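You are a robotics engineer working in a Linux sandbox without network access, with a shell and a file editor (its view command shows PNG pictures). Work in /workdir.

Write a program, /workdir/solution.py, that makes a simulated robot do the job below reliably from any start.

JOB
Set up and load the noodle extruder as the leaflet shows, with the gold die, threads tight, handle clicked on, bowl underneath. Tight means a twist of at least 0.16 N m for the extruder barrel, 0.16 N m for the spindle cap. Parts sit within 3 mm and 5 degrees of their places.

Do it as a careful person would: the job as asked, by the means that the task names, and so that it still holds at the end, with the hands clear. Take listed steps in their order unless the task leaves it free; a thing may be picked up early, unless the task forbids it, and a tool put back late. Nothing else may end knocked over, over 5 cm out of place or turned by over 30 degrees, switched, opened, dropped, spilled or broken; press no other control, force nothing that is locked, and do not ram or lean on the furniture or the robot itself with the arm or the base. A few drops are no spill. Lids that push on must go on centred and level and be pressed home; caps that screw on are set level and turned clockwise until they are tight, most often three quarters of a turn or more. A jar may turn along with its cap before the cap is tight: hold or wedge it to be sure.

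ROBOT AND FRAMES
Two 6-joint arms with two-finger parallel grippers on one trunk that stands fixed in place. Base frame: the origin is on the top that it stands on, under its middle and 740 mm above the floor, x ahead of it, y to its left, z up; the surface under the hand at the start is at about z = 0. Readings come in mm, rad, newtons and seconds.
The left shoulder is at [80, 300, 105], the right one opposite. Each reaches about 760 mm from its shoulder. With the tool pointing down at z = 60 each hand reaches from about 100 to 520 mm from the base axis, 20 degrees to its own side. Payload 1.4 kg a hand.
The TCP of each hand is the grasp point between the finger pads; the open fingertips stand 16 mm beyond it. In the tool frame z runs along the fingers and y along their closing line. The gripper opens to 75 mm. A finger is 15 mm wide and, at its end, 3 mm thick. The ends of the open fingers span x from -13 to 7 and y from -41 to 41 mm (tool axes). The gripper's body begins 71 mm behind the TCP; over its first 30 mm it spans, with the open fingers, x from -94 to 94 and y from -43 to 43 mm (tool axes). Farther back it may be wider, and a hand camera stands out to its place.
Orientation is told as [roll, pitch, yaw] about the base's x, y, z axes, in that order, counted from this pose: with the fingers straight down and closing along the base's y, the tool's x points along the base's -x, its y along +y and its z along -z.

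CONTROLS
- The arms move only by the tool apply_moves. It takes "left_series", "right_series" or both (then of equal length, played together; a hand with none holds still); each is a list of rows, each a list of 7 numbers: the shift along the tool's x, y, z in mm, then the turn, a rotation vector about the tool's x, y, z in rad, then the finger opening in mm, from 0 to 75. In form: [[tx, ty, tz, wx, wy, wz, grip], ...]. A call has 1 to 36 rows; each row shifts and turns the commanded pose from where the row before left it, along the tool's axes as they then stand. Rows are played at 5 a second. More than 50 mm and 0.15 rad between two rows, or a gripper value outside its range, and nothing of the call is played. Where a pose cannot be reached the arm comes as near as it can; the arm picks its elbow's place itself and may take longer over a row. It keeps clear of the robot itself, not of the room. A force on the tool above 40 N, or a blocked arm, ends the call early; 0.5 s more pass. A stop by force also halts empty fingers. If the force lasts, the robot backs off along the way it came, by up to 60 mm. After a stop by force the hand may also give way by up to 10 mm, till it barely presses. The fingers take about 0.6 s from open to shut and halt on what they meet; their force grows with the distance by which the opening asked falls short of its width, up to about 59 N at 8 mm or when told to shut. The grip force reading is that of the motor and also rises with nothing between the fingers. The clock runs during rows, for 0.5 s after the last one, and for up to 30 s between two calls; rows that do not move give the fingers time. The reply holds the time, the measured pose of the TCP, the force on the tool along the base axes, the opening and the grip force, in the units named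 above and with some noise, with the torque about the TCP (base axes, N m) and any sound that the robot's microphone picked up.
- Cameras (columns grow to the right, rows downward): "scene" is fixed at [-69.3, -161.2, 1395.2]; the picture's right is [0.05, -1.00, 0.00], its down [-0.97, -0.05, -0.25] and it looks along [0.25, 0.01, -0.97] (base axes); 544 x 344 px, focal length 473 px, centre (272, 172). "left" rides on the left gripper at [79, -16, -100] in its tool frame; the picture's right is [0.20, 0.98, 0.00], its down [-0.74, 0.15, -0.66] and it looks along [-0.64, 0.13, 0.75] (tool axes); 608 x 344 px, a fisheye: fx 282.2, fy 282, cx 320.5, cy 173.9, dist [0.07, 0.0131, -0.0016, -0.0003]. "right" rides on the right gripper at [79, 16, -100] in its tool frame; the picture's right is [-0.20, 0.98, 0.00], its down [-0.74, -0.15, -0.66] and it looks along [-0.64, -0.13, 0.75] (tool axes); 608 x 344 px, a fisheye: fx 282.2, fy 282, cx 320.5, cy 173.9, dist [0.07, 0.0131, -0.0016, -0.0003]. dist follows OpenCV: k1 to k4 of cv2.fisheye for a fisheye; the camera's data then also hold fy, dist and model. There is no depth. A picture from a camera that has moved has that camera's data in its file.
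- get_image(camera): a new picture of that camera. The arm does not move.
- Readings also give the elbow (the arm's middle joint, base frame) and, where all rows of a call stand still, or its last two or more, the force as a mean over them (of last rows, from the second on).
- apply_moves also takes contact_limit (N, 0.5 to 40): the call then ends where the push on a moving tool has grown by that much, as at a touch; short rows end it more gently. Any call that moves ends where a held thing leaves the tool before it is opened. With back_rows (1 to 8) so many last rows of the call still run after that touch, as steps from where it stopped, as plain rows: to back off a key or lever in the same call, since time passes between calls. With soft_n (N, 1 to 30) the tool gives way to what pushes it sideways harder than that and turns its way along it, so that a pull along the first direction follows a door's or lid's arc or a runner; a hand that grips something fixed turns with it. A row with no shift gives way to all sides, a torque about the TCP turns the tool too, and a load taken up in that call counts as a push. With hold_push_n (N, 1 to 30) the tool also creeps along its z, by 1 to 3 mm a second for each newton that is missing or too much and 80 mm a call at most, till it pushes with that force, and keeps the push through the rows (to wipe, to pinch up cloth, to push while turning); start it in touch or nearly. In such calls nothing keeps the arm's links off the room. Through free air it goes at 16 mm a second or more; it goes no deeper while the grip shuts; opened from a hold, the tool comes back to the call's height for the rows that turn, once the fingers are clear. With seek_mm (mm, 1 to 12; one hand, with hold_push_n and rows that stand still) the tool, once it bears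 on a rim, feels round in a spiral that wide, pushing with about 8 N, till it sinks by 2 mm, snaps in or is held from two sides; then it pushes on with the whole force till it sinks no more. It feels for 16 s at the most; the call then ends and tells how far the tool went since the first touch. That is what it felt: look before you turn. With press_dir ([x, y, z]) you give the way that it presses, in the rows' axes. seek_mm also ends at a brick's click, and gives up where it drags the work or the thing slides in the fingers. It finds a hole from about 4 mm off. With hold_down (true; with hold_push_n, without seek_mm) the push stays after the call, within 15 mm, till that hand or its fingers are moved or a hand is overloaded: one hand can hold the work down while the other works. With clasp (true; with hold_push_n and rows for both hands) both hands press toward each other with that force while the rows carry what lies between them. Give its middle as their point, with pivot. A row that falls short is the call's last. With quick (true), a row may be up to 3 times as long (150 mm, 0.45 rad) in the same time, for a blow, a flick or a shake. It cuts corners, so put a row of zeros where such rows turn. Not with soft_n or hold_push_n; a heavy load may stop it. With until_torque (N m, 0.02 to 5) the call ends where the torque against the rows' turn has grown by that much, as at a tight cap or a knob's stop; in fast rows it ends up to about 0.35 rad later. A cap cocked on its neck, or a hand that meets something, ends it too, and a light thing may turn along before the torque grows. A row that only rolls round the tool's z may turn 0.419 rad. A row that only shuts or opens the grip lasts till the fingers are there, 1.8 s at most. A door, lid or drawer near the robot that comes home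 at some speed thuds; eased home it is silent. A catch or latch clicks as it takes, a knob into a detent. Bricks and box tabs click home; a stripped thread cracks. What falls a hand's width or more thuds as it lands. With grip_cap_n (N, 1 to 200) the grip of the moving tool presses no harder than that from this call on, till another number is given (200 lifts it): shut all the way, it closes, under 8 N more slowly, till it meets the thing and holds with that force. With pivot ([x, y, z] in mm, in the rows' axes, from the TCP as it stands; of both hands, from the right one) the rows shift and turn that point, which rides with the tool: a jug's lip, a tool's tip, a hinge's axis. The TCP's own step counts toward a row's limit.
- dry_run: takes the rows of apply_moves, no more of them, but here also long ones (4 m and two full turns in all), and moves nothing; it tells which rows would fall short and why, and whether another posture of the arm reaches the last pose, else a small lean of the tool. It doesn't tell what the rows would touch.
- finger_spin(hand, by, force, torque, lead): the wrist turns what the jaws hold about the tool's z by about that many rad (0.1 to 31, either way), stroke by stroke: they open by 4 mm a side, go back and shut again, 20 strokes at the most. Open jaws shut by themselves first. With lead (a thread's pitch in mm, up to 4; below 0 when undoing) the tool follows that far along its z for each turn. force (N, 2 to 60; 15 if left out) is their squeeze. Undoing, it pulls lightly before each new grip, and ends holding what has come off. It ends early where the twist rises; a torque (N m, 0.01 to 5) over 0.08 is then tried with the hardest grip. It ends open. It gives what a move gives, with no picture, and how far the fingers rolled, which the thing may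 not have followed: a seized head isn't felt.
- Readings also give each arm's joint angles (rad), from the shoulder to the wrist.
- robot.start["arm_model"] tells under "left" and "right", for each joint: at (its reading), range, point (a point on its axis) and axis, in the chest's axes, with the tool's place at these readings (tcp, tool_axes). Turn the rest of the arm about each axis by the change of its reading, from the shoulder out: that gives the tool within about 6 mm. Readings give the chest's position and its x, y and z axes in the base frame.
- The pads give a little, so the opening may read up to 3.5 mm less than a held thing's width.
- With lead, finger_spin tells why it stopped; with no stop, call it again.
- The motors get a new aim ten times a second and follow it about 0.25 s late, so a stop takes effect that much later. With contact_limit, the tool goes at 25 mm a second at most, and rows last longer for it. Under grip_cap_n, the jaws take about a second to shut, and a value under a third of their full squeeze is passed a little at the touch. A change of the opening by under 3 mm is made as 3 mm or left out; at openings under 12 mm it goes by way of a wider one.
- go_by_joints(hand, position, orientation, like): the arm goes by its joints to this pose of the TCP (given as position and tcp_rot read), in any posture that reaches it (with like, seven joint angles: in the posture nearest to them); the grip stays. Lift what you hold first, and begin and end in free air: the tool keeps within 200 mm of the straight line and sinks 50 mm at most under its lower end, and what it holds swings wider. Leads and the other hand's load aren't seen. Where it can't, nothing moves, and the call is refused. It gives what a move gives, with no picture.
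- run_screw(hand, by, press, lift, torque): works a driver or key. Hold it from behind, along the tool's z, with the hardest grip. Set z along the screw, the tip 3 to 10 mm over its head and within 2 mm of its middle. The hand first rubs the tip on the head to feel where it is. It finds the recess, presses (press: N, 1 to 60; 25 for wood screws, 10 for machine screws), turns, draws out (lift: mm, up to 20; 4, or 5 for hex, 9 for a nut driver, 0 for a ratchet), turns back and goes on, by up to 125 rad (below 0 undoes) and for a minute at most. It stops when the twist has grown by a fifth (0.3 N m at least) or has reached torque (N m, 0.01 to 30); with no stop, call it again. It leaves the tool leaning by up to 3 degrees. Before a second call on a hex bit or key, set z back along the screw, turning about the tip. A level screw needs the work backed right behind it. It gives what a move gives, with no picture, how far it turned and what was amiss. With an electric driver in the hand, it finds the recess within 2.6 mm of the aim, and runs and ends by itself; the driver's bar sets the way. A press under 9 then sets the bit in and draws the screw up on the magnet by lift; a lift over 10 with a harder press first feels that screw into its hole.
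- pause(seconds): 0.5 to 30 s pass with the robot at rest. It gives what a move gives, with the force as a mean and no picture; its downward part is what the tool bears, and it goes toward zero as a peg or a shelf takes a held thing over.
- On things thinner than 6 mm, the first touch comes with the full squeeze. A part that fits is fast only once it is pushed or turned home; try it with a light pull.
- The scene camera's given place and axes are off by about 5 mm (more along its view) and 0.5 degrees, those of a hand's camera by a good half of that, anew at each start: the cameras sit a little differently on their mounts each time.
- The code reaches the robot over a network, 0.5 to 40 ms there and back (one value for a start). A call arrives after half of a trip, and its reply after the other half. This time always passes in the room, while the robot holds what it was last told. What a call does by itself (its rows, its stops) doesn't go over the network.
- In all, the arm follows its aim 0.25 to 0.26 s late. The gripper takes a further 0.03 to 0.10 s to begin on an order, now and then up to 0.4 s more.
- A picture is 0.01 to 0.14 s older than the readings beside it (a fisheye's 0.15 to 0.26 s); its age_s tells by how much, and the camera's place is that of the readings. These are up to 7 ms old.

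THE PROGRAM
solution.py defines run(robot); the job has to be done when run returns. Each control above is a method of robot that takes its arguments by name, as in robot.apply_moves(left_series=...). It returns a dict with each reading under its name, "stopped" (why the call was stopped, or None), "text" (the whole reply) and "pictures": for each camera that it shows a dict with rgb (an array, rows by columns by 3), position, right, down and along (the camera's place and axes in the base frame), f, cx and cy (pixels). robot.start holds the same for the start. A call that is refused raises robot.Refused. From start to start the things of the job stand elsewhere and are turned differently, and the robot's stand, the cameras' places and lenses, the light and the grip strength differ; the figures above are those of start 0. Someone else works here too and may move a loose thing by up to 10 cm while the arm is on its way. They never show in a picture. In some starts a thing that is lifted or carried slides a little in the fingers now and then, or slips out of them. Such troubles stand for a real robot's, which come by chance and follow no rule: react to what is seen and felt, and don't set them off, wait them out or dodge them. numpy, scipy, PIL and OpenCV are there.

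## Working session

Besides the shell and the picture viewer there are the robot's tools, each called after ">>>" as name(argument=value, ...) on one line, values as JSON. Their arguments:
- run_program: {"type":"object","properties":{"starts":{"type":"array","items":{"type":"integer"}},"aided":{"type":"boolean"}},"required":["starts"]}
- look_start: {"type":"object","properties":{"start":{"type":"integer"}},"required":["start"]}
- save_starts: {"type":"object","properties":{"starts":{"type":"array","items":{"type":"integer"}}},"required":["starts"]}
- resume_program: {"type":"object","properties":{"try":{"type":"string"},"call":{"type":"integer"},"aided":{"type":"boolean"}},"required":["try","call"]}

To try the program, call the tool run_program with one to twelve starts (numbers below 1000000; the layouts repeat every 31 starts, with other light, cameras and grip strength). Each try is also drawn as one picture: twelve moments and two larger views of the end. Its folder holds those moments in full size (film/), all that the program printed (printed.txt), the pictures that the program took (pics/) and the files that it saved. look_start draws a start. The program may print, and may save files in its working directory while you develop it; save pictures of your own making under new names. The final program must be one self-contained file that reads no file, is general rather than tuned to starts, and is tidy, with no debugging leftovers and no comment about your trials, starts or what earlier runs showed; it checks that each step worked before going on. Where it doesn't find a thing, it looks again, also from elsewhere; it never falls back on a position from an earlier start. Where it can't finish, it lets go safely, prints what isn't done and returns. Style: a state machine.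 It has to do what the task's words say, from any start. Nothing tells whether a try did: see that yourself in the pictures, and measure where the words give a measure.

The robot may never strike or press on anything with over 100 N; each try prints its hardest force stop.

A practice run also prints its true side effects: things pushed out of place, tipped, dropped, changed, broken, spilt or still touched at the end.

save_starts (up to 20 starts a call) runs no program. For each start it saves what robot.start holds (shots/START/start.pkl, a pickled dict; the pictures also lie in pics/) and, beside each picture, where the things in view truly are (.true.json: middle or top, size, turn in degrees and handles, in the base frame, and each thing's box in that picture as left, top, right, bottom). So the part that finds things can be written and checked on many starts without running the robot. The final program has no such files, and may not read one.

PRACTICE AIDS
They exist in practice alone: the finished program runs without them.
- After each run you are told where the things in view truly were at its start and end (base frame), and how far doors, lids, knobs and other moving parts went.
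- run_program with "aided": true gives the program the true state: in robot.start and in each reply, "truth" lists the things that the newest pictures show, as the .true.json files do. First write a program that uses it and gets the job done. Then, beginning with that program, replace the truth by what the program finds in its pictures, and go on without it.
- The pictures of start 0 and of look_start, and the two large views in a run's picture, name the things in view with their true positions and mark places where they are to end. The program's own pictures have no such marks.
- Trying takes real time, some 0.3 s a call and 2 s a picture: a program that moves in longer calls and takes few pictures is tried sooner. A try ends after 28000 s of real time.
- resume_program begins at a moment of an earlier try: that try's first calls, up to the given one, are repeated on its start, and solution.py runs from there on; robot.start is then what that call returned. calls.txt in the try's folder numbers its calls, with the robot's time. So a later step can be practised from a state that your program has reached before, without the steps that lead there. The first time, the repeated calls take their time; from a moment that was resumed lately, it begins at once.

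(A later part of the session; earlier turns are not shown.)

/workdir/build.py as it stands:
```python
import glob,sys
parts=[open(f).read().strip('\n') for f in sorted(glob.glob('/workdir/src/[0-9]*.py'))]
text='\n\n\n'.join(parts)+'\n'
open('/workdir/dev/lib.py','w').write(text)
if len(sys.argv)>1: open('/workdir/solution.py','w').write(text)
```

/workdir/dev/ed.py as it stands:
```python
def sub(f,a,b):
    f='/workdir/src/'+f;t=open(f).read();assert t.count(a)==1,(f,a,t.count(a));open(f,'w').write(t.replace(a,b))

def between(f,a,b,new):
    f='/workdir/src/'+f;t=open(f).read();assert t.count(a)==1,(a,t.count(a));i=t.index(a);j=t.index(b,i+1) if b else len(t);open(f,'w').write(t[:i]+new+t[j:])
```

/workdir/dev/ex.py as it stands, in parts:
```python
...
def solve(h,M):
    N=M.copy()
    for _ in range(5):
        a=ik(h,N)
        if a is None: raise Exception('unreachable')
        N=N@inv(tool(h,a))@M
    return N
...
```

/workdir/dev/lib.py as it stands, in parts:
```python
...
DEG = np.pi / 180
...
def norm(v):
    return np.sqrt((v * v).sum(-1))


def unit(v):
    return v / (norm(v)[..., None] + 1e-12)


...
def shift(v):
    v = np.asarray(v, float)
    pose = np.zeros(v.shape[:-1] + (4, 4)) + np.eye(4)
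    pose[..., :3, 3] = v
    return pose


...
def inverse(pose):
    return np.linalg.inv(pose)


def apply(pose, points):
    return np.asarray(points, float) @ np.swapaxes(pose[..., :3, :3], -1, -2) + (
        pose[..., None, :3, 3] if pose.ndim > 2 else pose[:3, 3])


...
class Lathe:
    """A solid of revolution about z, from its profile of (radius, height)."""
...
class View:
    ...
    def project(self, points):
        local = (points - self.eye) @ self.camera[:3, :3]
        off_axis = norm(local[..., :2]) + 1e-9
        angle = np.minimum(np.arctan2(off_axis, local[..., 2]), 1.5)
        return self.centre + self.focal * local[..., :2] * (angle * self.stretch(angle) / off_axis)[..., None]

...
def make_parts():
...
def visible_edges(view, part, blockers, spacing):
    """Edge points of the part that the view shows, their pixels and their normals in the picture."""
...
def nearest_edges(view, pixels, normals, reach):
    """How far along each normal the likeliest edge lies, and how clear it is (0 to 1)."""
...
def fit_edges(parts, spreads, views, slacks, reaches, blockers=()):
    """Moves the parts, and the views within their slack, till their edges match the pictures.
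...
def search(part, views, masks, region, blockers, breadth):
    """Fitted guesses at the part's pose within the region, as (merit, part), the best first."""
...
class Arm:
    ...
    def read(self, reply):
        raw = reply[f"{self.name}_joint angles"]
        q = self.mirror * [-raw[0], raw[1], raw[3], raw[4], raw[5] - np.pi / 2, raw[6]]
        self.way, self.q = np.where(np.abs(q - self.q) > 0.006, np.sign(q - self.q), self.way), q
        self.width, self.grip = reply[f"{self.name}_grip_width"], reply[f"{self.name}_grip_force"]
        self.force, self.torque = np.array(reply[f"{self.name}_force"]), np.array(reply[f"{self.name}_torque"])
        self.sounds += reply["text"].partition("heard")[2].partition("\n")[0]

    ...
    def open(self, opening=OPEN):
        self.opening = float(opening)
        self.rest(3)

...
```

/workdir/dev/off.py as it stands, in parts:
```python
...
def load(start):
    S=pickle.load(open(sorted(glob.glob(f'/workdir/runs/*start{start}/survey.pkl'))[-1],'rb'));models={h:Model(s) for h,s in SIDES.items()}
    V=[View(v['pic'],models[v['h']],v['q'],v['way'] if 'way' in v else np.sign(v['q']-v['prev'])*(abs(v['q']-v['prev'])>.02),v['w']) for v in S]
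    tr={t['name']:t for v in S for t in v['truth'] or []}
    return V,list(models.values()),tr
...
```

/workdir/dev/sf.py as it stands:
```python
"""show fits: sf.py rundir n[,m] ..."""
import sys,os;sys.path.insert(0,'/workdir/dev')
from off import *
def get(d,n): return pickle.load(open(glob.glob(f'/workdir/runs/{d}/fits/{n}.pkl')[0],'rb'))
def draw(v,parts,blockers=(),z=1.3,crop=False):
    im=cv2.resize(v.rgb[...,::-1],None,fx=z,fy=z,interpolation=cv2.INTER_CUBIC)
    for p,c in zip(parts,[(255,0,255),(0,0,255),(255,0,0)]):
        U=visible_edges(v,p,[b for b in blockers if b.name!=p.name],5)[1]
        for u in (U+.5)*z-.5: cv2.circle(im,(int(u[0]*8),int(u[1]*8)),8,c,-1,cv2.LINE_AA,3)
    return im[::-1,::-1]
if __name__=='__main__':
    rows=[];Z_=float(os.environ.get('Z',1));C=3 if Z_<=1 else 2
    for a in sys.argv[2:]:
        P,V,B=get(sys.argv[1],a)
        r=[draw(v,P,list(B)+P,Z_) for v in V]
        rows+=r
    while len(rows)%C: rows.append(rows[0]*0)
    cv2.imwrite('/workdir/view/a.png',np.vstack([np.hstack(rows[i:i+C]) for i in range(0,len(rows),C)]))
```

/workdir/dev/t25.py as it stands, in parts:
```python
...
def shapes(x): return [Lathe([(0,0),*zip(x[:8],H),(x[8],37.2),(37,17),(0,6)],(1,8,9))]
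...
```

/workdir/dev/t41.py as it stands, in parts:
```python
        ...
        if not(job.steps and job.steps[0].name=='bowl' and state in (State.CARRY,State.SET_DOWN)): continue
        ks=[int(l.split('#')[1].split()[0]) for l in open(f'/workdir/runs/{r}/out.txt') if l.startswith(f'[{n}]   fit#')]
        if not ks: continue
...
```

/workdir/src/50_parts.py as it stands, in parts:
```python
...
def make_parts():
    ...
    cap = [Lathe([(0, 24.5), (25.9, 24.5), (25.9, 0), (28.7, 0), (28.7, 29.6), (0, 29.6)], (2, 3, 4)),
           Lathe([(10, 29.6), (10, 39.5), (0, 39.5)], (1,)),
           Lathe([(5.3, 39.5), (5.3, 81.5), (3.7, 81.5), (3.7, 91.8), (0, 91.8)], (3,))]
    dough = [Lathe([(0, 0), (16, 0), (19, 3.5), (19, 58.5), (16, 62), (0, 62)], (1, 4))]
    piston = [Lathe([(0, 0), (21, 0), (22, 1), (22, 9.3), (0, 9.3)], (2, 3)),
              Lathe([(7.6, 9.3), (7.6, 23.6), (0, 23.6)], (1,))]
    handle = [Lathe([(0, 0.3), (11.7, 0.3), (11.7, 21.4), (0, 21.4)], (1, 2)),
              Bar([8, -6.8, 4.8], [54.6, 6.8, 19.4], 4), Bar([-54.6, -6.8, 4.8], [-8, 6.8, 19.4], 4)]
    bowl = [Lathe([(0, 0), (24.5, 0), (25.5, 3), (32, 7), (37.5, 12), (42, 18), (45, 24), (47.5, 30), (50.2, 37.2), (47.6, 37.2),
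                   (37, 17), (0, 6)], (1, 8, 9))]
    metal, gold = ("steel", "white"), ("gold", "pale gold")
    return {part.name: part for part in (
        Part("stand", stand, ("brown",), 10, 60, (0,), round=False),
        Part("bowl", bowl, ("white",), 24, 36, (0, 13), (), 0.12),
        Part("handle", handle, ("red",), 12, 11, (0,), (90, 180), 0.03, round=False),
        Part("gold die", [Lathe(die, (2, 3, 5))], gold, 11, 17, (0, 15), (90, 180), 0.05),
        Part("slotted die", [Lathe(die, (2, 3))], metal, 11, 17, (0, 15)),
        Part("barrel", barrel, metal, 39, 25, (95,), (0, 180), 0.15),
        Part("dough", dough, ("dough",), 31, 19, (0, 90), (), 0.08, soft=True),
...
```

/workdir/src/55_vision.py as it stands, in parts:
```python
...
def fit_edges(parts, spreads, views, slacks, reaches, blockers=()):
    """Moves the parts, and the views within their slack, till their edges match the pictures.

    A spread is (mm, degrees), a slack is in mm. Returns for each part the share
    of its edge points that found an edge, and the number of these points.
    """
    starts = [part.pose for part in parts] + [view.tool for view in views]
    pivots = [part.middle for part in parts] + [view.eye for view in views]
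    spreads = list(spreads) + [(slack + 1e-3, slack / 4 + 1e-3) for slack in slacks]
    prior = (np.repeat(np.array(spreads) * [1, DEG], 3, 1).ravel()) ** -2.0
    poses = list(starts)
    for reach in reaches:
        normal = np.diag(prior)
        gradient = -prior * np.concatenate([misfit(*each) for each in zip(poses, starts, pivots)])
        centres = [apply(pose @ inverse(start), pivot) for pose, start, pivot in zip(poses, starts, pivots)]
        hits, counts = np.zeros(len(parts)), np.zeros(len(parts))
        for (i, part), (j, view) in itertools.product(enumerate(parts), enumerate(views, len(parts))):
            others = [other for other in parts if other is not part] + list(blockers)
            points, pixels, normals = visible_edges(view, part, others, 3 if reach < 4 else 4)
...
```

```bash
cd /workdir; for s in 62 66 67; do echo "--- $s"; grep -vE "fit#|settled|identify" runs/043_start$s/out.txt | sed 's/eyes.*//' | cut -c1-120; done
```

```text
--- 62
[121] == PICK bowl t=11 real=0 cpu=1
[121]   plan right lean 47 relay False
[131]   shut right 5.5 (0.1, 35.9)
[134] == CARRY bowl t=31 real=27 cpu=4
[148]   CLOSE#11 bowl c [   6.1 -103.2   75.3] tilt 8.9 true c [   6.7 -102.9   74.5] tilt 9 
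[153] == SEAT bowl t=86 real=109 cpu=10
[161]   CLOSE#15 bowl c [ 3.3 -0.2 41.7] tilt 9.7 true c [ 3.9 -1.9 41.5] tilt 9 
[177]   CLOSE#20 bowl c [ 2.2 -6.2 43.1] tilt 8.3 true c [ 3.  -6.9 41.5] tilt 8 
[186] == CHECK bowl t=140 real=199 cpu=19
[193]   CLOSE#24 bowl c [ 1.2 -5.  32.8] tilt 2.8 true c [ 3.  -4.9 34.5] tilt 0 
[201]   CLOSE#27 bowl c [ 2.8 -5.6 35.3] tilt 0.7 true c [ 3.  -4.9 34.5] tilt 0 
CHECK: the bowl does not sit right
[201] == RECOVER bowl t=192 real=252 cpu=29
[203] == PICK bowl t=197 real=255 cpu=29
[203]   plan right lean 47 relay False
[216]   shut right 3.2 (0.1, 35.2)
[219] == CARRY bowl t=233 real=294 cpu=33
[222] == SEAT bowl t=245 real=313 cpu=35
[229]   CLOSE#38 bowl c [-0.1 -3.  48.5] tilt 9.5 true c [ 9.  -4.8 47.5] tilt 9 
[237] == CHECK bowl t=268 real=351 cpu=39
[243]   CLOSE#42 bowl c [ 4.2 -1.  35.2] tilt 4.9 true c [ 8.  -3.9 34.5] tilt 0 
[251]   CLOSE#46 bowl c [ 7.8 -3.4 35.2] tilt 0.4 true c [ 8.  -3.9 34.5] tilt 0 
CHECK: the bowl does not sit right
[251] == RECOVER bowl t=310 real=406 cpu=56
[253] == PICK bowl t=320 real=414 cpu=56
[253]   plan right lean 47 relay False
[266]   shut right 4.3 (0.1, 35.4)
[269] == CARRY bowl t=352 real=450 cpu=61
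[273] == SEAT bowl t=367 real=472 cpu=63
[282]   CLOSE#57 bowl c [ 9.7 -3.6 49.1] tilt 9.7 true c [11.  -3.8 49.5] tilt 10 
[298]   CLOSE#62 bowl c [-3.1 -2.4 42.6] tilt 9.8 true c [-1.  -4.  42.5] tilt 9 
[314] == CHECK bowl t=438 real=583 cpu=72
[321]   CLOSE#65 bowl c [ 2.5 -1.7 34.8] tilt 0.6 true c [ 2.9 -1.9 34.5] tilt 0 
[328]   CLOSE#68 bowl c [ 1.9 -1.9 35. ] tilt 0.7 true c [ 2.9 -1.9 34.5] tilt 0 
CHECK: the bowl does not sit right
[328] == RECOVER bowl t=482 real=628 cpu=81
[330] == PICK bowl t=486 real=631 cpu=81
[330]   plan right lean 47 relay False
[343]   shut right 4.1 (0.1, 36.2)
[346] == CARRY bowl t=520 real=667 cpu=85
[349] == SEAT bowl t=532 real=686 cpu=87
[357]   CLOSE#79 bowl c [ 2.9 -1.2 47.5] tilt 9.0 true c [ 3.9 -0.9 48.5] tilt 9 
[368] == CHECK bowl t=563 real=733 cpu=91
[376]   CLOSE#83 bowl c [ 0.7 -2.9 35.1] tilt 1.4 true c [ 0.9 -2.  34.5] tilt 0 
[384]   CLOSE#87 bowl c [ 0.  -3.2 35.5] tilt 0.9 true c [ 0.9 -2.  34.5] tilt 0 
CHECK: the bowl does not sit right
[384] == RECOVER bowl t=617 real=788 cpu=106
[386] == PICK bowl t=625 real=794 cpu=106
[386]   plan right lean 47 relay False
[399]   shut right 3.1 (0.0, 37.7)
[402] == CARRY bowl t=658 real=828 cpu=111
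[405] == SEAT bowl t=670 real=847 cpu=112
[413]   CLOSE#98 bowl c [ 4.1 -1.8 44.9] tilt 10.2 true c [ 4.9 -1.9 46.5] tilt 10 
[423]   CLOSE#103 bowl c [-2.2 -3.5 41.6] tilt 8.0 true c [-2.  -3.  42.5] tilt 8 
[433] == CHECK bowl t=717 real=922 cpu=120
[439]   CLOSE#107 bowl c [ 1.   3.2 34.5] tilt 1.5 true c [ 1.9  2.  34.5] tilt 0 
[447]   CLOSE#111 bowl c [ 1.7  1.9 35.1] tilt 0.1 true c [ 1.9  2.  34.5] tilt 0 
CHECK: the bowl does not sit right
[447] == RECOVER bowl t=758 real=967 cpu=133
[449] == PICK bowl t=766 real=972 cpu=133
[449] END ['bowl'] t=766 real=972
--- 66
[121] == PICK bowl t=11 real=0 cpu=1
[121]   plan right lean 47 relay False
[131]   shut right 5.9 (0.2, 33.7)
[134] == CARRY bowl t=30 real=25 cpu=3
[147]   CLOSE#8 bowl c [ -3.3 -97.8  73.5] tilt 9.9 true c [ -3.6 -97.5  73.5] tilt 10 
[151] == SEAT bowl t=77 real=94 cpu=7
[159]   CLOSE#13 bowl c [-6.1  2.2 42.7] tilt 9.5 true c [-4.4  0.7 42.5] tilt 9 
[177]   CLOSE#18 bowl c [-5.1 -1.1 42.5] tilt 9.2 true c [-3.1 -3.2 41.5] tilt 9 
[188] == CHECK bowl t=139 real=192 cpu=17
[195]   CLOSE#21 bowl c [-3.4 -3.7 35.7] tilt 2.1 true c [-3.  -5.2 34.5] tilt 0 
[203]   CLOSE#24 bowl c [-3.8 -4.8 35.3] tilt 0.9 true c [-3.  -5.2 34.5] tilt 0 
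CHECK: the bowl does not sit right
[203] == RECOVER bowl t=184 real=237 cpu=25
[205] == PICK bowl t=189 real=241 cpu=25
[205]   plan right lean 47 relay False
[217]   shut right 3.8 (0.0, 34.6)
[220] == CARRY bowl t=218 real=273 cpu=30
[223] == SEAT bowl t=229 real=290 cpu=31
[231]   CLOSE#35 bowl c [-1.  -5.4 46.9] tilt 7.4 true c [ 1.  -4.9 47.5] tilt 8 
[238] == CHECK bowl t=256 real=332 cpu=36
[245]   CLOSE#38 bowl c [-0.9 -0.  34.6] tilt 1.7 true c [ 0.7 -0.9 34.5] tilt 0 
[245] == FINISH  t=277 real=353 cpu=39
[248] END [] t=298 real=371
--- 67
[121] == PICK bowl t=11 real=0 cpu=0
[121]   plan right lean 47 relay False
[131]   shut right 6.4 (0.0, 44.1)
[134] == CARRY bowl t=31 real=25 cpu=4
[148]   CLOSE#11 bowl c [  7.1 103.   73.7] tilt 9.1 true c [  5.7 103.6  74.5] tilt 10 
[153] == SEAT bowl t=94 real=115 cpu=11
[161]   CLOSE#16 bowl c [ 4.6  0.7 41.9] tilt 11.0 true c [ 3.3 -0.2 42.5] tilt 10 
[172] == CHECK bowl t=128 real=166 cpu=16
[178]   CLOSE#20 bowl c [ 2.4 -1.5 34.9] tilt 0.8 true c [ 2.4 -0.6 34.5] tilt 0 
[185]   CLOSE#24 bowl c [ 2.4 -1.5 35.2] tilt 0.5 true c [ 2.4 -0.6 34.5] tilt 0 
CHECK: the bowl does not sit right
[185] == RECOVER bowl t=170 real=217 cpu=31
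[187] == PICK bowl t=179 real=223 cpu=31
[187]   plan right lean 47 relay False
[200]   shut right 5.1 (0.0, 46.6)
[203] == CARRY bowl t=209 real=256 cpu=35
[207] == SEAT bowl t=224 real=285 cpu=37
[217]   CLOSE#35 bowl c [11.1 -0.7 49.6] tilt 9.8 true c [ 8.2 -1.2 48.5] tilt 10 
[236]   CLOSE#40 bowl c [-3.1  2.  39.1] tilt 5.3 true c [-4.3  1.8 38.5] tilt 6 
[246] == CHECK bowl t=306 real=441 cpu=49
[253]   CLOSE#43 bowl c [-1.2  0.  34.9] tilt 0.5 true c [-2.5  0.4 34.5] tilt 0 
[253] == FINISH  t=321 real=458 cpu=53
[258] END [] t=345 real=476
```

```bash
cd /workdir; grep -vE "identify" runs/043_start69/out.txt | sed 's/eyes.*//' | cut -c1-120 | head -110
```

```text
[121] == PICK bowl t=11 real=0 cpu=1
[121]   plan right lean 47 relay False
[125]   fit#1 n2 bowl 0.65 d[0.2 0.4 0.7] r0.8
[128]   fit#2 n2 bowl 0.51 d[-0.8  1.3  0.3] r0.5
[129]   settled [-1.  -0.3 -0.9]
[131]   shut right 6.1 (0.1, 47.8)
[134]   fit#3 n1 bowl 0.26 d[-1.5 -4.4 -0.2] r4.8
[134]   fit#4 n30 bowl 0.57 d[-3.7  6.2  9.7] r19.3
[134]   fit#5 n10 bowl 0.43 d[-6.   3.1  3.6] r26.0
[134] == CARRY bowl t=30 real=26 cpu=4
[137]   fit#6 n2 stand 0.63 d[ 1.9 -0.1 -0.6] r0.4
[147]   fit#7 n1 bowl 0.55 d[-1.9 -2.2  0.9] r1.2
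[147]   fit#8 n30 bowl 0.54 d[ 1.8 -2.9 -5.9] r3.9
[147]   fit#9 n10 bowl 0.38 d[-4.  -8.1  4.3] r23.8
[147]   fit#10 n1 stand 0.66 d[0.1 1.3 0.5] r0.1 bowl 0.68 d[ 0. -0. -0.] r1.0
[147]   CLOSE#11 bowl c [  -2.3 -102.2   73.7] tilt 8.3 true c [  -0.9 -101.    73.5] tilt 9 
[151] == SEAT bowl t=80 real=101 cpu=10
[159]   fit#12 n1 bowl 0.50 d[-1.  -2.7  0.8] r0.4
[159]   fit#13 n30 bowl 0.50 d[3.5 9.8 1. ] r6.1
[159]   fit#14 n10 bowl 0.27 d[ -7.1 -10.9   6.4] r23.2
[159]   fit#15 n1 stand 0.67 d[-2.9 -3.1  1.4] r0.4 bowl 0.50 d[ 0.  0. -0.] r1.8
[159]   CLOSE#16 bowl c [-4.  -0.2 41. ] tilt 10.2 true c [-2.8 -0.1 41.5] tilt 10 
[161]   settled [-0.1  0.3  0.3]
[162]   settled [ 0.1  0.3 -0.3]
[164] == CHECK bowl t=107 real=142 cpu=15
[170]   fit#17 n2 stand 0.53 d[ 1.7  6.  -1. ] r0.8
[170]   fit#18 n3 stand 0.64 d[ 0.1  0.1 -0.1] r0.1 bowl 0.49 d[-0.8  1.9 -2.4] r8.0
[170]   fit#19 n9 stand 0.64 d[ 0.2  0.1 -0.1] r0.1 bowl 0.56 d[ 0.4  3.3 -2.1] r9.2
[170]   CLOSE#20 bowl c [-3.7 -2.9 35.3] tilt 0.5 true c [-4.3 -1.8 34.5] tilt 0 
[178]   fit#21 n2 stand 0.57 d[-0.1 -0.   0.1] r0.1
[178]   fit#22 n3 stand 0.67 d[-0. -0. -0.] r0.1 bowl 0.46 d[-1.5  1.3 -1.5] r8.7
[178]   fit#23 n9 stand 0.67 d[ 0.  0. -0.] r0.1 bowl 0.55 d[-0.2  3.4 -2.3] r9.8
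[178]   CLOSE#24 bowl c [-3.6 -3.  34.8] tilt 0.7 true c [-4.3 -1.8 34.5] tilt 0 
CHECK: the bowl does not sit right
[178] == RECOVER bowl t=150 real=194 cpu=30
[180] == PICK bowl t=160 real=200 cpu=30
[180]   plan left lean 47 relay False
[186]   fit#25 n2 bowl 0.56 d[ 1.6 -2.7  2.1] r1.2
[189]   fit#26 n2 bowl 0.47 d[-2.6  0.1  0.4] r1.1
[190]   settled [0.7 0.6 0.4]
[192]   shut left 5.2 (37.1, 0.0)
[195]   fit#27 n1 bowl 0.33 d[ 1.2 -0.3 -1.5] r7.8
[195]   fit#28 n30 bowl 0.48 d[16.7 -3.1  1.5] r4.8
[195]   fit#29 n10 bowl 0.27 d[-11.1   0.6   8.6] r28.7
[195] == CARRY bowl t=184 real=227 cpu=34
[198]   fit#30 n2 stand 0.61 d[ 0.  -3.  -0.9] r0.6
[198] == SEAT bowl t=196 real=247 cpu=36
[206]   fit#31 n1 bowl 0.54 d[ 1.4 -0.1 -0.7] r0.3
[206]   fit#32 n30 bowl 0.54 d[4.  4.  5.1] r16.7
[206]   fit#33 n10 bowl 0.31 d[-10.6   8.7   2.5] r14.5
[206]   fit#34 n1 stand 0.67 d[-1.8 -0.2 -1.1] r0.2 bowl 0.10 d[0. 0. 0.] r0.2
[206]   CLOSE#35 bowl c [ 6.3 15.9 43.1] tilt 9.1 true c [-6.2 -1.3 49.5] tilt 10 
[214]   settled [-0.3 -0.2  0.3]
[222]   fit#36 n1 bowl 0.46 d[0.2 0.7 0.2] r0.9
[222]   fit#37 n30 bowl 0.48 d[ 5.1 -3.7 -0.6] r2.0
[222]   fit#38 n10 bowl 0.28 d[-10.9   7.3   0. ] r12.7
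[222]   fit#39 n1 stand 0.70 d[ 4.   1.4 -0.5] r0.4 bowl 0.13 d[-0. -0.  0.] r0.7
[222]   CLOSE#40 bowl c [-1.  -5.9 41.5] tilt 4.9 true c [-12.6 -21.3  44.5] tilt 14 
[227]   settled [ 0.3  0.1 -0.1]
[235]   fit#41 n1 bowl 0.36 d[-1.4  0.7  0.4] r0.6
[235]   fit#42 n30 bowl 0.46 d[  5.1 -12.2  -0.9] r13.0
[235]   fit#43 n10 bowl 0.23 d[-12.3   4.    2.4] r0.3
[235]   fit#44 n1 stand 0.65 d[1.8 2.5 1.9] r0.3 bowl 0.14 d[-0. -0.  0.] r0.2
[235]   CLOSE#45 bowl c [ 4.9  0.8 38.1] tilt 6.4 true c [-12.1 -15.2  43.5] tilt 14 
[238]   settled [-0.1  0.2 -0.2]
[243]   settled [0.  0.  0.7]
[245] == CHECK bowl t=278 real=393 cpu=50
[252]   fit#46 n2 stand 0.56 d[-2.  -4.4  2.5] r0.6
[252]   fit#47 n3 stand 0.65 d[ 0.1 -0.  -0. ] r0.0 bowl 0.23 d[-8.5  3.6  2.8] r5.8
[252]   fit#48 n9 stand 0.65 d[-0.  0.  0.] r0.0 bowl 0.35 d[-7.6 -1.2 -7.5] r11.1
[252]   CLOSE#49 bowl c [-0.5 -9.4 29.1] tilt 13.8 true c [-12.8 -18.1  34.5] tilt 0 
[260]   fit#50 n2 stand 0.50 d[-0.2  0.   0.1] r0.1
[260]   fit#51 n3 stand 0.61 d[ 0.1  0.  -0. ] r0.1 bowl 0.20 d[-5.4  1.3 -1.1] r4.6
[260]   fit#52 n9 stand 0.61 d[ 0.1 -0.  -0. ] r0.1 bowl 0.22 d[-5.2  0.7 -6. ] r15.1
[260]   CLOSE#53 bowl c [-1.6 -6.1 31.5] tilt 18.4 true c [-12.8 -18.1  34.5] tilt 0 
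CHECK: the bowl is not on the stand
[260] == RECOVER bowl t=323 real=451 cpu=66
[262] == FIND bowl t=333 real=458 cpu=66
FIND: the bowl was not found
[391] == RECOVER bowl t=658 real=754 cpu=96
[393] == FIND bowl t=680 real=768 cpu=96
FIND: the bowl was not found
[519] == RECOVER bowl t=989 real=1053 cpu=126
[521] == FIND bowl t=1010 real=1067 cpu=126
FIND: the bowl was not found
[650] == RECOVER bowl t=1334 real=1351 cpu=155
[652] == FIND bowl t=1355 real=1364 cpu=155
[652] END ['bowl'] t=1355 real=1364
```

```bash
cd /workdir; cat src/20_shapes.py | sed -n '/class Lathe/,$p'; python3 - <<'E'
import json,glob,collections
c=collections.Counter()
for f in glob.glob('/workdir/shots/*/pics/*scene*.true.json'):
    j=json.load(open(f));j=j if isinstance(j,list) else j['things']
    for t in j:
        if 'bowl' in t['name'] and t['tilt']==0: c[str(t['size'])]+=1
print(c)
E
cd dev; Z=1.3 python3 sf.py 043_start66 24
```

```text
class Lathe:
    """A solid of revolution about z, from its profile of (radius, height)."""

    def __init__(self, profile, rims=(), at=(0, 0, 0), outline=True):
        self.profile, self.at = np.array(profile, float), np.array(at, float)
        self.rims, self.outline = rims, outline
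        self.corners = apply(turn(Z, np.arange(16) * np.pi / 8), self.profile @ [X, Z]).reshape(-1, 3) + self.at

    def edges(self, eye, step):
        """Points and directions along the rims and the outline seen from eye."""
        eye, points, along = eye - self.at, [np.zeros((0, 3))], [np.zeros((0, 3))]
        for r, z in self.profile[list(self.rims)]:
            a = np.linspace(0, 2 * np.pi, max(10, int(6.28 * r / step)), endpoint=False)
            points.append(np.c_[r * np.cos(a), r * np.sin(a), z + 0 * a])
            along.append(np.c_[-np.sin(a), np.cos(a), 0 * a])
        for (r0, z0), (r1, z1) in zip(self.profile, self.profile[1:]):
            if z1 <= z0 or not self.outline:
                continue
            cosine = (r0 - (r1 - r0) * (z0 - eye[2]) / (z1 - z0)) / (norm(eye[:2]) + 1e-9)
            count = int(np.hypot(r1 - r0, z1 - z0) / step + 0.5)
            if abs(cosine) >= 1 or not count:
                continue
            t = (np.arange(count)[:, None] + 0.5) / count
            for a in heading_of(eye) + np.arccos(cosine) * np.array([1, -1]):
                radial = np.array([np.cos(a), np.sin(a), 0])
                way = (r1 - r0) * radial + (z1 - z0) * Z
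                points.append(r0 * radial + z0 * Z + t * way)
                along.append(np.tile(unit(way), (count, 1)))
        return np.vstack(points) + self.at, np.vstack(along)

    def hides(self, eye, points):
        """Which of the points this solid hides from the eye."""
        d, e = points - eye, eye - self.at
        (r0, z0), (r1, z1) = self.profile[:-1].T[..., None], self.profile[1:].T[..., None]
        far, flat = 1 - 1.5 / norm(d), z0 == z1
        with np.errstate(all="ignore"):
            t = (z0 - e[2]) / d[:, 2]
            r = np.hypot(e[0] + t * d[:, 0], e[1] + t * d[:, 1])
            hit = flat & (t > 0) & (t < far) & ((r - r0) * (r - r1) < 0)
            slope = (r1 - r0) / (z1 - z0)
            r = r0 + slope * (e[2] - z0)
            a = d[:, 0] ** 2 + d[:, 1] ** 2 - (slope * d[:, 2]) ** 2
            b = d[:, :2] @ e[:2] - r * slope * d[:, 2]
            root = np.sqrt(b * b - a * (e[:2] @ e[:2] - r * r))
            for t in ((-b - root) / a, (root - b) / a):
                z = e[2] + t * d[:, 2]
                hit |= (t > 0) & (t < far - 0.02) & ((z - z0) * (z - z1) < 0)
        return hit.any(0)

    def distance(self, points):
        """Signed distance to the cylinder or tube around the solid."""
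        p, (r, z) = points - self.at, self.profile.T
        out = np.hypot(p[..., 0], p[..., 1])
        out = np.maximum(out - r.max(), r.min() - out) if r.min() else out - r.max()
        up = np.abs(p[..., 2] - (z.max() + z.min()) / 2) - np.ptp(z) / 2
        return np.hypot(np.maximum(out, 0), np.maximum(up, 0)) + np.minimum(np.maximum(out, up), 0)


class Convex:
    """The convex hull of some points, grown by a margin."""

    def __init__(self, corners, margin=0.0):
        self.corners = np.array(corners, float)
        self.planes = np.unique(ConvexHull(self.corners).equations.round(6), axis=0)
        self.planes[:, 3] -= margin

    def hides(self, eye, points):
        rate = (points - eye) @ self.planes[:, :3].T + 1e-12
        t = -(self.planes[:, :3] @ eye + self.planes[:, 3]) / rate
        enter = np.where(rate < 0, t, 0).max(1)
        return np.maximum(enter, 0) < np.where(rate > 0, t, 1).min(1).clip(max=1)


class Box(Convex):
    def __init__(self, low, high, drawn=True):
        super().__init__(list(itertools.product(*zip(low, high))), -0.1)
        self.low, self.high, self.drawn = np.array(low, float), np.array(high, float), drawn

    def edges(self, eye, step, shortest=30):
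        points, along = [np.zeros((0, 3))], [np.zeros((0, 3))]
        for axis, size in enumerate(self.high - self.low):
            if self.drawn and size > shortest:
                count = int(np.ceil(size / step))
                run = (np.arange(count)[:, None] + 0.5) * size / count * np.eye(3)[axis]
                starts = self.corners[self.corners[:, axis] == self.low[axis]]
                points.append((starts[:, None] + run).reshape(-1, 3))
                along.append(np.tile(np.eye(3)[axis], (len(points[-1]), 1)))
        return np.vstack(points), np.vstack(along)

    def distance(self, points):
        out = np.abs(points - (self.low + self.high) / 2) - (self.high - self.low) / 2
        return norm(np.maximum(out, 0)) + np.minimum(out.max(-1), 0)


class Bar(Box):
    """A box with rounded edges, of which only the outline shows."""

    def __init__(self, low, high, rounding):
        super().__init__(low, high)
        self.core, self.rounding = Box(self.low + rounding, self.high - rounding), rounding
        chamfered = self.core.corners[:, None] + rounding * np.vstack([np.eye(3), -np.eye(3)])
        self.planes = Convex(chamfered.reshape(-1, 3), -0.3).planes

    def edges(self, eye, step):
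        points, along = self.core.edges(eye, step, 0)
        normals = unit(np.cross(along, points - eye))
        outward = np.sign(normals * (points - (self.low + self.high) / 2)).sum(1, where=along == 0)
        return (points + self.rounding * normals * outward[:, None] / 2)[outward != 0], along[outward != 0]
Counter({'[100.0, 100.0, 37.0]': 34})
```

View /workdir/view/a.png

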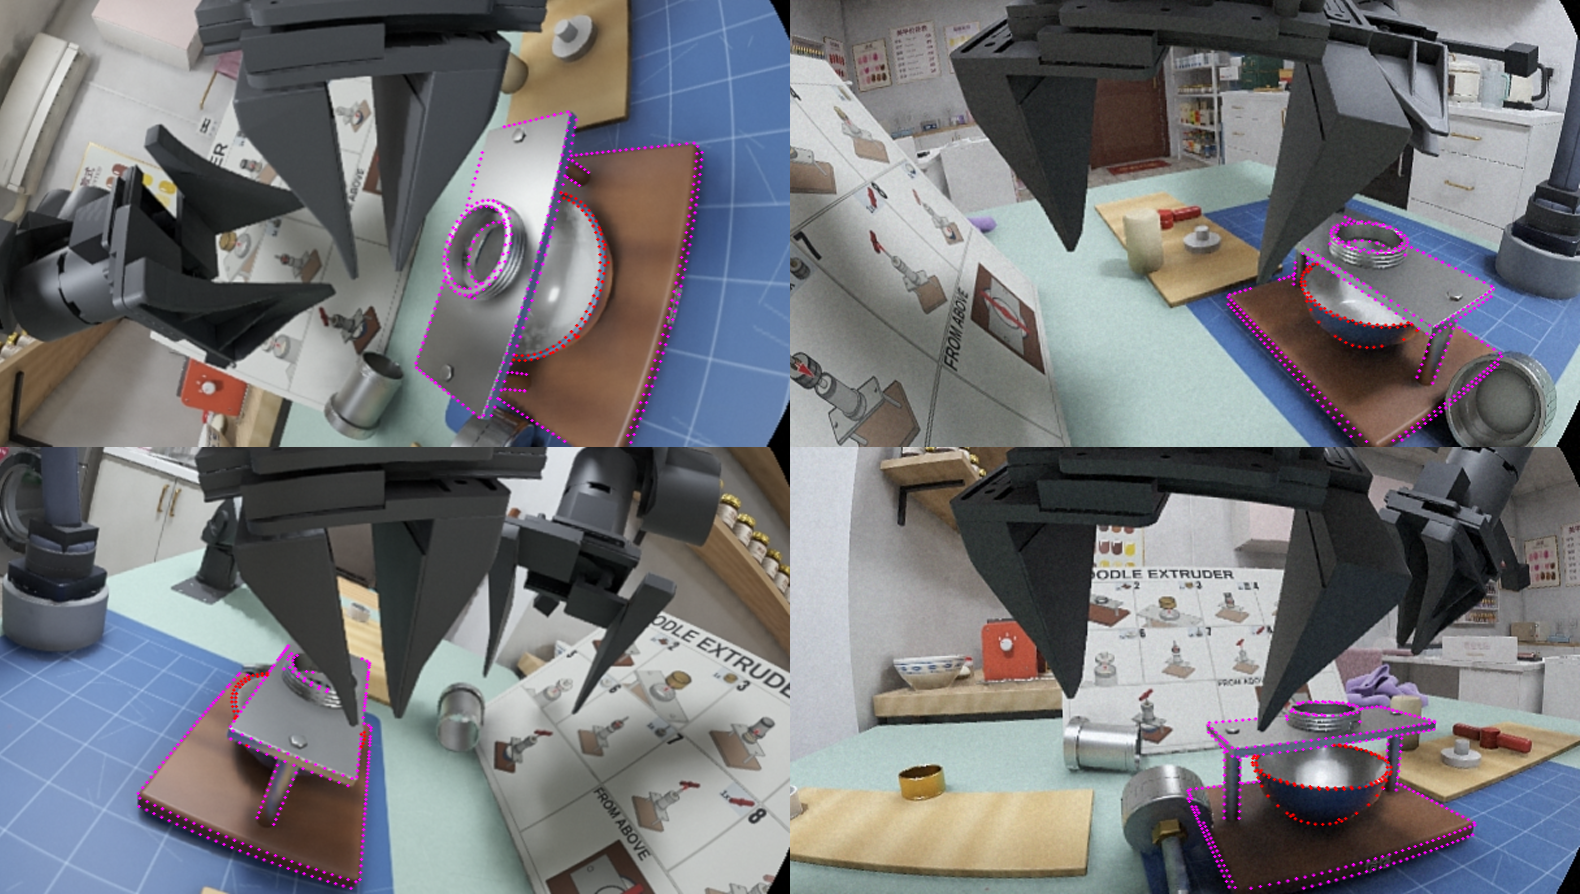

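```bash
cd /workdir/dev; cat > t42.py <<'E'
from sf import *
ims=[]
for r,k,i in (('043_start66',8,0),('043_start66',8,1),('043_start67',11,2),('043_start69',2,0)):
    P,V,B=get(r,k);v=V[i];p=P[-1];U=visible_edges(v,p,[b for b in list(B)+P[:-1]],4)[1];c=(U.max(0)+U.min(0))/2;z=760/max(np.ptp(U,axis=0)*[1.1,1.8])
    M=np.array([[z,0,400-z*c[0]],[0,z,230-z*c[1]]]);im=cv2.warpAffine(v.rgb[...,::-1],M,(800,460),flags=cv2.INTER_CUBIC)
    for u in U*z+M[:,2]: cv2.circle(im,(int(u[0]*8),int(u[1]*8)),10,(0,0,255),-1,cv2.LINE_AA,3)
    ims.append(im[::-1,::-1])
cv2.imwrite('/workdir/view/a.png',np.vstack([np.hstack(ims[:2]),np.hstack(ims[2:])]))
E
python3 t42.py
```

```text
(no output)
```

View /workdir/view/a.png

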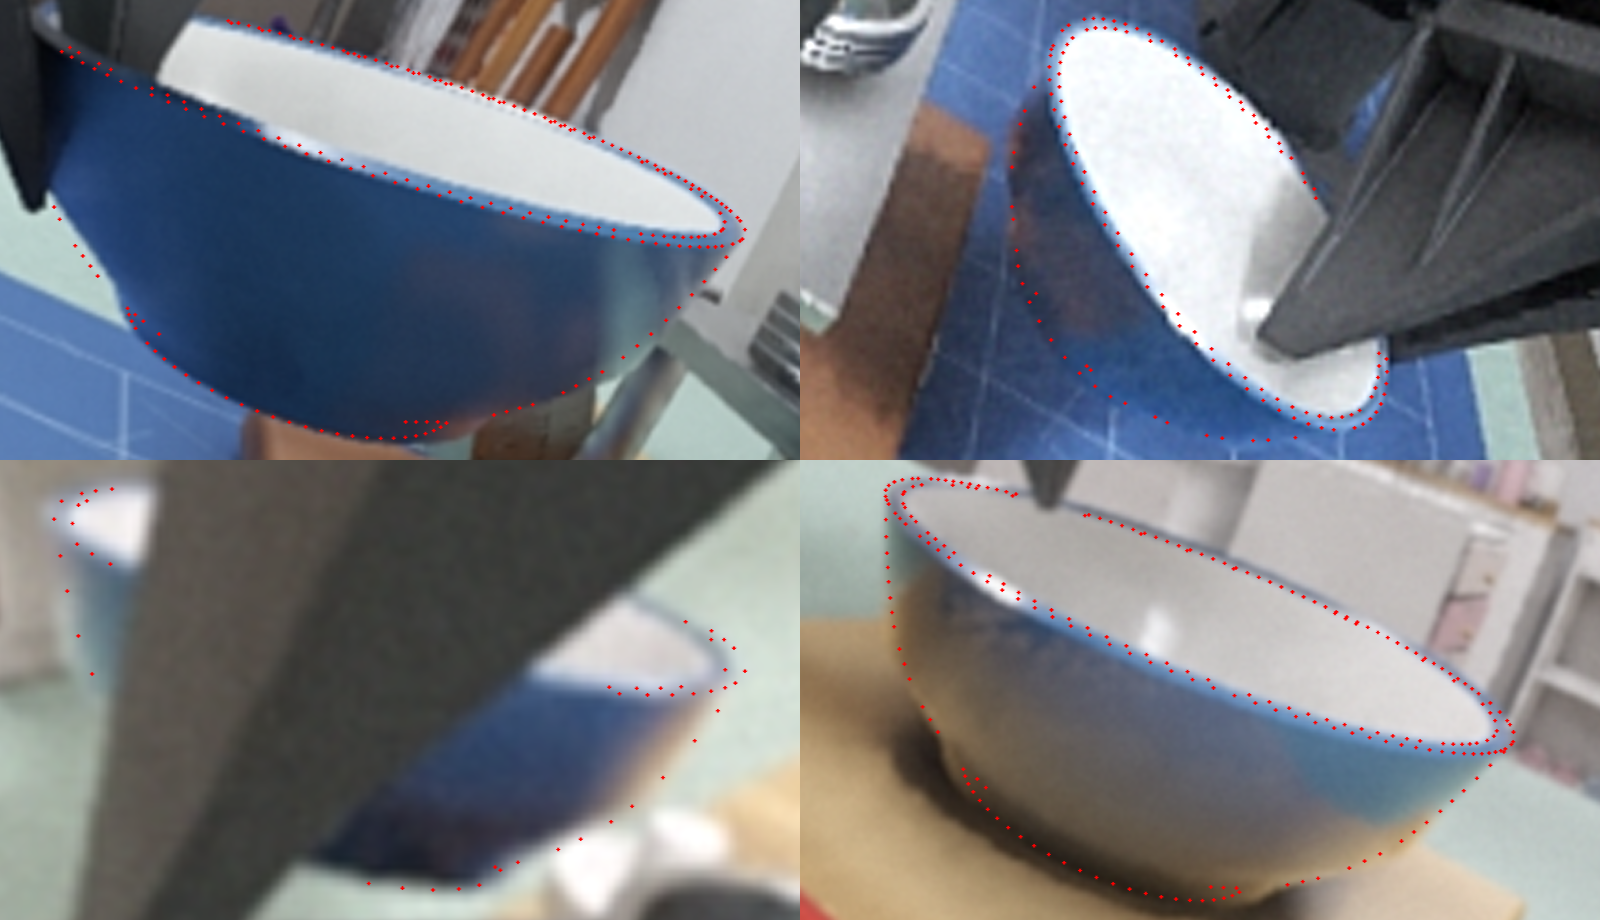

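```bash
cd /workdir/dev; cat > t43.py <<'E'
from sf import *
import re
sets=[]
for r in [f'040_start{k}' for k in (62,64,66,67,68)]+[f'043_start{k}' for k in (62,66,67)]:
    L=[l for l in open(f'/workdir/runs/{r}/out.txt')]
    ks=[int(re.search(r'CLOSE#(\d+)',l)[1]) for l in L if 'CLOSE' in l and ' bowl c' in l][:3]
    ks+=[int(re.search(r'fit#(\d+)',l)[1]) for l in L if re.search(r'n2 bowl 0\.[5-9]',l)][:2]
    for k in ks:
        P,V,B=get(r,k);sets.append((P[-1],V,[b for b in B if b.name in('hand','stand')]+P[:-1]))
print(len(sets))
def shape(x,rims): return Lathe([(0,0),(x[0],0),(x[1],x[2]),(x[3],11),(x[4],16),(x[5],22),(x[6],29),(x[7],x[8]),(x[9],x[10]),(x[11],x[12]),(37,17),(0,6)],rims)
def score(sh,commit=False):
    out=[]
    for p,V,B in sets:
        q=replace(p,shapes=[sh]);s,c=fit_edges([q],[(4,6)],[copy(v) for v in V],[0]+[1]*(len(V)-1),(3,2,2),B);out.append(s[0])
        if commit: p.pose=q.pose
    return np.mean(out)
t=time.time();print('old',score(make_parts()['bowl'].shapes[0]),time.time()-t)
x=np.array([27,28,5.5,35,40,44,47.3,50,35.8,49,37.2,47.3,36.3]);rims=(1,8,9)
for _ in range(3): best=score(shape(x,rims),True)
print(best,[(r,round(score(shape(x,r)),3)) for r in((1,8,9),(1,9),(1,8),(1,7,9))],flush=True)
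for st in (1,.6,.4,.25):
    for i in range(len(x)):
        for d in (st,-st):
            moved=False
            while True:
                y=x.copy();y[i]+=d*(.6 if i>6 else 1)
                if y[7]>50.3 or y[7]<49.8 or y[10]>37.4 or y[10]<36.7 or y[8]>=y[10]: break
                s=score(shape(y,rims))
                if s<=best+3e-4: break
                x,best,moved=y,s,True
            if moved: break
    score(shape(x,rims),True);best=score(shape(x,rims));print(st,round(best,3),x.tolist(),flush=True)
E
timeout 570 python3 t43.py
```

```text
40
old 0.6099537530515926 2.1429316997528076
0.5834960867719678 [((1, 8, 9), np.float64(0.599)), ((1, 9), np.float64(0.596)), ((1, 8), np.float64(0.597)), ((1, 7, 9), np.float64(0.568))]
1 0.629 [28.0, 31.0, 5.5, 35.0, 44.0, 44.0, 47.3, 50.0, 35.8, 49.6, 37.2, 47.3, 36.3]
0.6 0.654 [26.199999999999996, 31.0, 5.5, 35.0, 44.0, 44.6, 46.699999999999996, 50.0, 36.16, 49.6, 37.2, 47.3, 36.3]
0.4 0.656 [26.199999999999996, 31.0, 5.1, 35.0, 44.0, 44.6, 46.699999999999996, 50.0, 36.4, 49.6, 37.2, 47.3, 36.3]
0.25 0.659 [26.449999999999996, 31.0, 5.1, 35.25, 43.75, 44.6, 46.699999999999996, 49.85, 36.4, 49.75, 37.2, 47.15, 36.3]
```

```bash
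cd /workdir/dev; cat > t44.py <<'E'
exec(open('t43.py').read().split("def shape")[0])
prof=np.array([(0,0),(27,0),(28,5),(34,10),(39.5,15),(44,22),(47.3,29),(50,35.8),(49.3,37.2),(47.3,36.3),(37,17),(0,6)],float);rims=(1,8,9)
for it in range(14):
    sh=Lathe(prof,rims);N=np.eye(24)*3.;g=np.zeros(24);sup=[];stat={}
    for p,V,B in sets:
        q=replace(p,shapes=[sh]);W=[copy(v) for v in V];s,c=fit_edges([q],[(4,6)],W,[0]+[1]*(len(V)-1),(4,3,2,2),B);sup.append(s[0]);p.pose=q.pose
        for v in W:
            pts,pix,nr=visible_edges(v,q,B,3)
            if len(pts)<4: continue
            reach=5 if it<5 else 3
            off,cl=nearest_edges(v,pix,nr,reach);L=apply(inverse(q.pose),pts);rad=unit(L*[1,1,0])@q.pose[:3,:3].T
            jr=((v.project(pts+.1*rad)-pix)*nr).sum(1)*10;jz=((v.project(pts+.1*q.pose[:3,2])-pix)*nr).sum(1)*10;w=cl/(1+(off/(.3*reach))**2)
            for l,a,b,o,ww,c in zip(L,jr,jz,off,w,cl):
                J=np.zeros(24);k=[i for i in rims if abs(l[2]-prof[i,1])<1e-3 and abs(norm(l[:2])-prof[i,0])<1e-2]
                if k: J[2*k[0]],J[2*k[0]+1]=a,b;key=f'rim{k[0]}'
                else:
                    i=np.searchsorted(prof[1:9,1],l[2]);i=min(max(i,1),7);t=(l[2]-prof[i,1])/(prof[i+1,1]-prof[i,1]);J[2*i],J[2*i+2]=a*(1-t),a*t;key=f'o{i}'
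                N+=np.outer(J,J)*ww;g+=J*ww*o;stat.setdefault(key,[]).append(c*np.exp(-(o/1.1)**2))
    free=np.ones(24,bool);free[[3,14]]=False
    d=np.zeros(24);d[free]=np.linalg.solve(N[np.ix_(free,free)],g[free]);prof+=1.3*d.reshape(-1,2)
    print(it,round(np.mean(sup),3),prof[1:10].round(1).tolist(),flush=True)
print({k:(len(v),round(float(np.mean(v)),2)) for k,v in sorted(stat.items())})
E
timeout 570 python3 t44.py
```

```text
40
0 0.562 [[26.7, 0.0], [28.5, 5.0], [35.0, 10.0], [40.1, 15.0], [44.1, 22.0], [46.8, 29.0], [50.0, 35.8], [49.3, 37.2], [47.5, 36.7]]
1 0.614 [[26.6, 0.0], [29.0, 5.0], [35.2, 10.0], [40.4, 15.0], [44.3, 22.0], [46.6, 29.0], [50.0, 35.8], [49.3, 37.2], [47.5, 36.7]]
2 0.62 [[26.6, 0.0], [29.5, 5.0], [35.2, 10.0], [40.5, 15.0], [44.4, 22.0], [46.5, 29.0], [50.0, 35.8], [49.3, 37.2], [47.5, 36.7]]
3 0.627 [[26.6, 0.0], [29.8, 5.0], [35.2, 10.0], [40.6, 15.0], [44.6, 22.0], [46.4, 29.0], [50.0, 35.8], [49.3, 37.2], [47.5, 36.7]]
4 0.633 [[26.6, 0.0], [30.0, 5.0], [35.1, 10.0], [40.7, 15.0], [44.7, 22.0], [46.3, 29.0], [50.0, 35.8], [49.3, 37.2], [47.5, 36.7]]
5 0.639 [[26.5, 0.0], [30.0, 5.0], [35.2, 10.0], [40.7, 15.0], [44.8, 22.0], [46.3, 29.0], [50.0, 35.8], [49.4, 37.2], [47.4, 36.7]]
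6 0.642 [[26.5, 0.0], [30.1, 5.0], [35.1, 10.0], [40.7, 15.0], [44.9, 22.0], [46.3, 29.0], [50.0, 35.8], [49.4, 37.2], [47.4, 36.7]]
7 0.643 [[26.5, 0.0], [30.1, 5.0], [35.1, 10.0], [40.7, 15.0], [44.9, 22.0], [46.3, 29.0], [50.0, 35.8], [49.4, 37.2], [47.4, 36.7]]
8 0.644 [[26.5, 0.0], [30.2, 5.0], [35.1, 10.0], [40.7, 15.0], [45.0, 22.0], [46.3, 29.0], [50.0, 35.8], [49.4, 37.2], [47.4, 36.7]]
9 0.644 [[26.5, 0.0], [30.2, 5.0], [35.1, 10.0], [40.7, 15.0], [45.0, 22.0], [46.3, 29.0], [50.0, 35.8], [49.4, 37.2], [47.3, 36.7]]
10 0.645 [[26.5, 0.0], [30.2, 5.0], [35.2, 10.0], [40.7, 15.0], [45.1, 22.0], [46.3, 29.0], [50.0, 35.8], [49.4, 37.2], [47.3, 36.7]]
11 0.646 [[26.6, 0.0], [30.2, 5.0], [35.2, 10.0], [40.7, 15.0], [45.1, 22.0], [46.3, 29.0], [50.0, 35.8], [49.4, 37.2], [47.3, 36.7]]
12 0.646 [[26.6, 0.0], [30.2, 5.0], [35.2, 10.0], [40.7, 15.0], [45.1, 22.0], [46.3, 29.0], [50.0, 35.8], [49.4, 37.2], [47.3, 36.7]]
13 0.647 [[26.6, 0.0], [30.2, 5.0], [35.2, 10.0], [40.7, 15.0], [45.1, 22.0], [46.3, 29.0], [50.0, 35.8], [49.4, 37.2], [47.3, 36.7]]
{'o1': (169, 0.55), 'o2': (295, 0.69), 'o3': (340, 0.71), 'o4': (389, 0.39), 'o5': (251, 0.51), 'o6': (331, 0.43), 'o7': (5, 0.58), 'rim1': (1686, 0.56), 'rim8': (6514, 0.73), 'rim9': (4994, 0.63)}
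```

```bash
cd /workdir/dev; sed -i 's/^prof=np.array(.*;rims/prof=np.array([(0,0),(26.6,0),(30,5),(35.5,10),(40.7,16),(44,22),(46.5,28.5),(48.3,35),(49.4,37.2),(47.3,36.7),(37,17),(0,6)],float);rims/; s/free\[\[3,14\]\]=False/free[[3]]=False/' t44.py; timeout 570 python3 t44.py | tail -5
```

```text
10 0.654 [[26.4, 0.0], [30.1, 5.0], [35.0, 10.0], [41.7, 16.0], [45.0, 22.0], [46.5, 28.5], [48.7, 35.0], [49.4, 37.3], [47.1, 36.8]]
11 0.655 [[26.4, 0.0], [30.1, 5.0], [35.0, 10.0], [41.6, 16.0], [45.0, 22.0], [46.5, 28.5], [48.7, 35.0], [49.4, 37.4], [47.1, 36.8]]
12 0.655 [[26.4, 0.0], [30.1, 5.0], [35.0, 10.0], [41.7, 16.0], [45.0, 22.0], [46.5, 28.5], [48.7, 35.0], [49.4, 37.4], [47.1, 36.8]]
13 0.655 [[26.4, 0.0], [30.1, 5.0], [35.1, 10.0], [41.7, 16.0], [45.0, 22.0], [46.5, 28.5], [48.7, 35.0], [49.4, 37.4], [47.1, 36.8]]
{'o1': (216, 0.52), 'o2': (268, 0.69), 'o3': (422, 0.72), 'o4': (306, 0.43), 'o5': (268, 0.54), 'o6': (274, 0.59), 'o7': (40, 0.68), 'rim1': (1661, 0.55), 'rim8': (6488, 0.73), 'rim9': (5083, 0.65)}
```

```bash
cd /workdir/dev; python3 - <<'E'
from ed import *
between('50_parts.py','    bowl = [Lathe','    metal, gold','''    bowl = [Lathe([(0, 0), (26.4, 0), (30.1, 5), (35.1, 10), (41.5, 16), (45, 22), (46.5, 28.5), (48.7, 35),
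                   (49.5, 37.3), (47.1, 36.8), (37, 17), (0, 6)], (1, 8, 9))]
''')
sub('55_vision.py','''    prior = (np.repeat(np.array(spreads) * [1, DEG], 3, 1).ravel()) ** -2.0
''','''    prior = np.ravel([(mm * np.ones(3), degrees * DEG * np.ones(3)) for mm, degrees in spreads]) ** -2.0
''')
sub('55_vision.py','A spread is (mm, degrees), a slack is in mm.','A spread is (mm, degrees), for all axes or each; a slack is in mm.')
E
cd ..; python3 build.py; cd dev; cat > t45.py <<'E'
from sf import *
import re
sh=make_parts()['bowl'].shapes;E={}
for r in [f'040_start{k}' for k in (62,64,66,67,68)]+[f'043_start{k}' for k in (62,66,67,69)]:
    st=''
    for l in open(f'/workdir/runs/{r}/out.txt'):
        if '==' in l: st=l.split()[2]
        m=re.search(r'CLOSE#(\d+) bowl c \[(.*?)\].*true c \[(.*?)\]',l)
        if not m: continue
        k=int(m[1]);old,tr=(np.array(m[i].split(),float) for i in (2,3))
        if norm(old-tr)>6: continue
        (S,p),V,B=get(r,k);p=replace(p,shapes=sh);B=[b for b in B if b.name=='hand']
        if st=='CHECK':
            c=apply(inverse(S.pose),p.middle);p.pose=S.pose@shift([c[0],c[1],15]);sp=([4,4,.2],.2)
        else: sp=(2,4)
        s,_=fit_edges([S,p],[(1,.1),sp],V,[0]+[1]*(len(V)-1),(4,3,2.5,2,1.5,1.5),B)
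        new=apply(inverse(S.pose)@p.pose,18.5*Z);side=np.sign(apply(inverse(S.pose),V[0].eye)[0]) if st!='CHECK' else 1
        E.setdefault(st=='CHECK',[]).append(np.r_[(old-tr)*[side,1,1],(new-tr)*[side,1,1],s[1]])
for k,e in E.items(): e=np.array(e);print('check' if k else 'held',len(e),'mean',e.mean(0).round(2),'rms',np.sqrt((e**2).mean(0)).round(2),'max',norm(e[:,:2]).max().round(1),norm(e[:,3:5]).max().round(1))
E
python3 t45.py
```

```text
held 28 mean [-0.23  0.2  -0.   -0.51  0.24  0.27  0.58] rms [1.23 1.04 0.73 1.22 1.   0.84 0.58] max 2.9 3.5
check 25 mean [-0.48 -0.04  0.48 -0.19 -0.17 -0.42  0.55] rms [1.17 1.07 0.71 0.77 0.51 0.48 0.55] max 4.8 2.2
```

```bash
cd /workdir; cat runs/035*/out.txt runs/040*/out.txt runs/043*/out.txt | grep -E "fit#[0-9]+ n1 stand" | sed -E 's/.*\] r[0-9.]+ ([a-z ]+) ([0-9.]+) d\[.*/\1:\2/' | awk -F: '{a[$1]=a[$1]" "$2}END{for(k in a){n=split(a[k],v," ");asort(v);printf "%s n=%d: ",k,n;for(i=1;i<=8;i++)printf "%s ",v[i];print "med",v[int(n/2)]}}'
```

```text
barrel n=24: 0.53 0.54 0.55 0.58 0.60 0.60 0.61 0.64 med 0.66
cap n=14: 0.51 0.53 0.55 0.57 0.58 0.59 0.60 0.61 med 0.60
dough n=24: 0.48 0.61 0.63 0.67 0.68 0.69 0.71 0.72 med 0.75
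piston n=20: 0.37 0.42 0.47 0.49 0.49 0.51 0.52 0.63 med 0.69
gold die n=28: 0.49 0.51 0.54 0.54 0.54 0.55 0.56 0.56 med 0.59
bowl n=33: 0.10 0.13 0.14 0.42 0.43 0.45 0.45 0.46 med 0.51
handle n=20: 0.45 0.67 0.68 0.68 0.70 0.70 0.70 0.70 med 0.74
```

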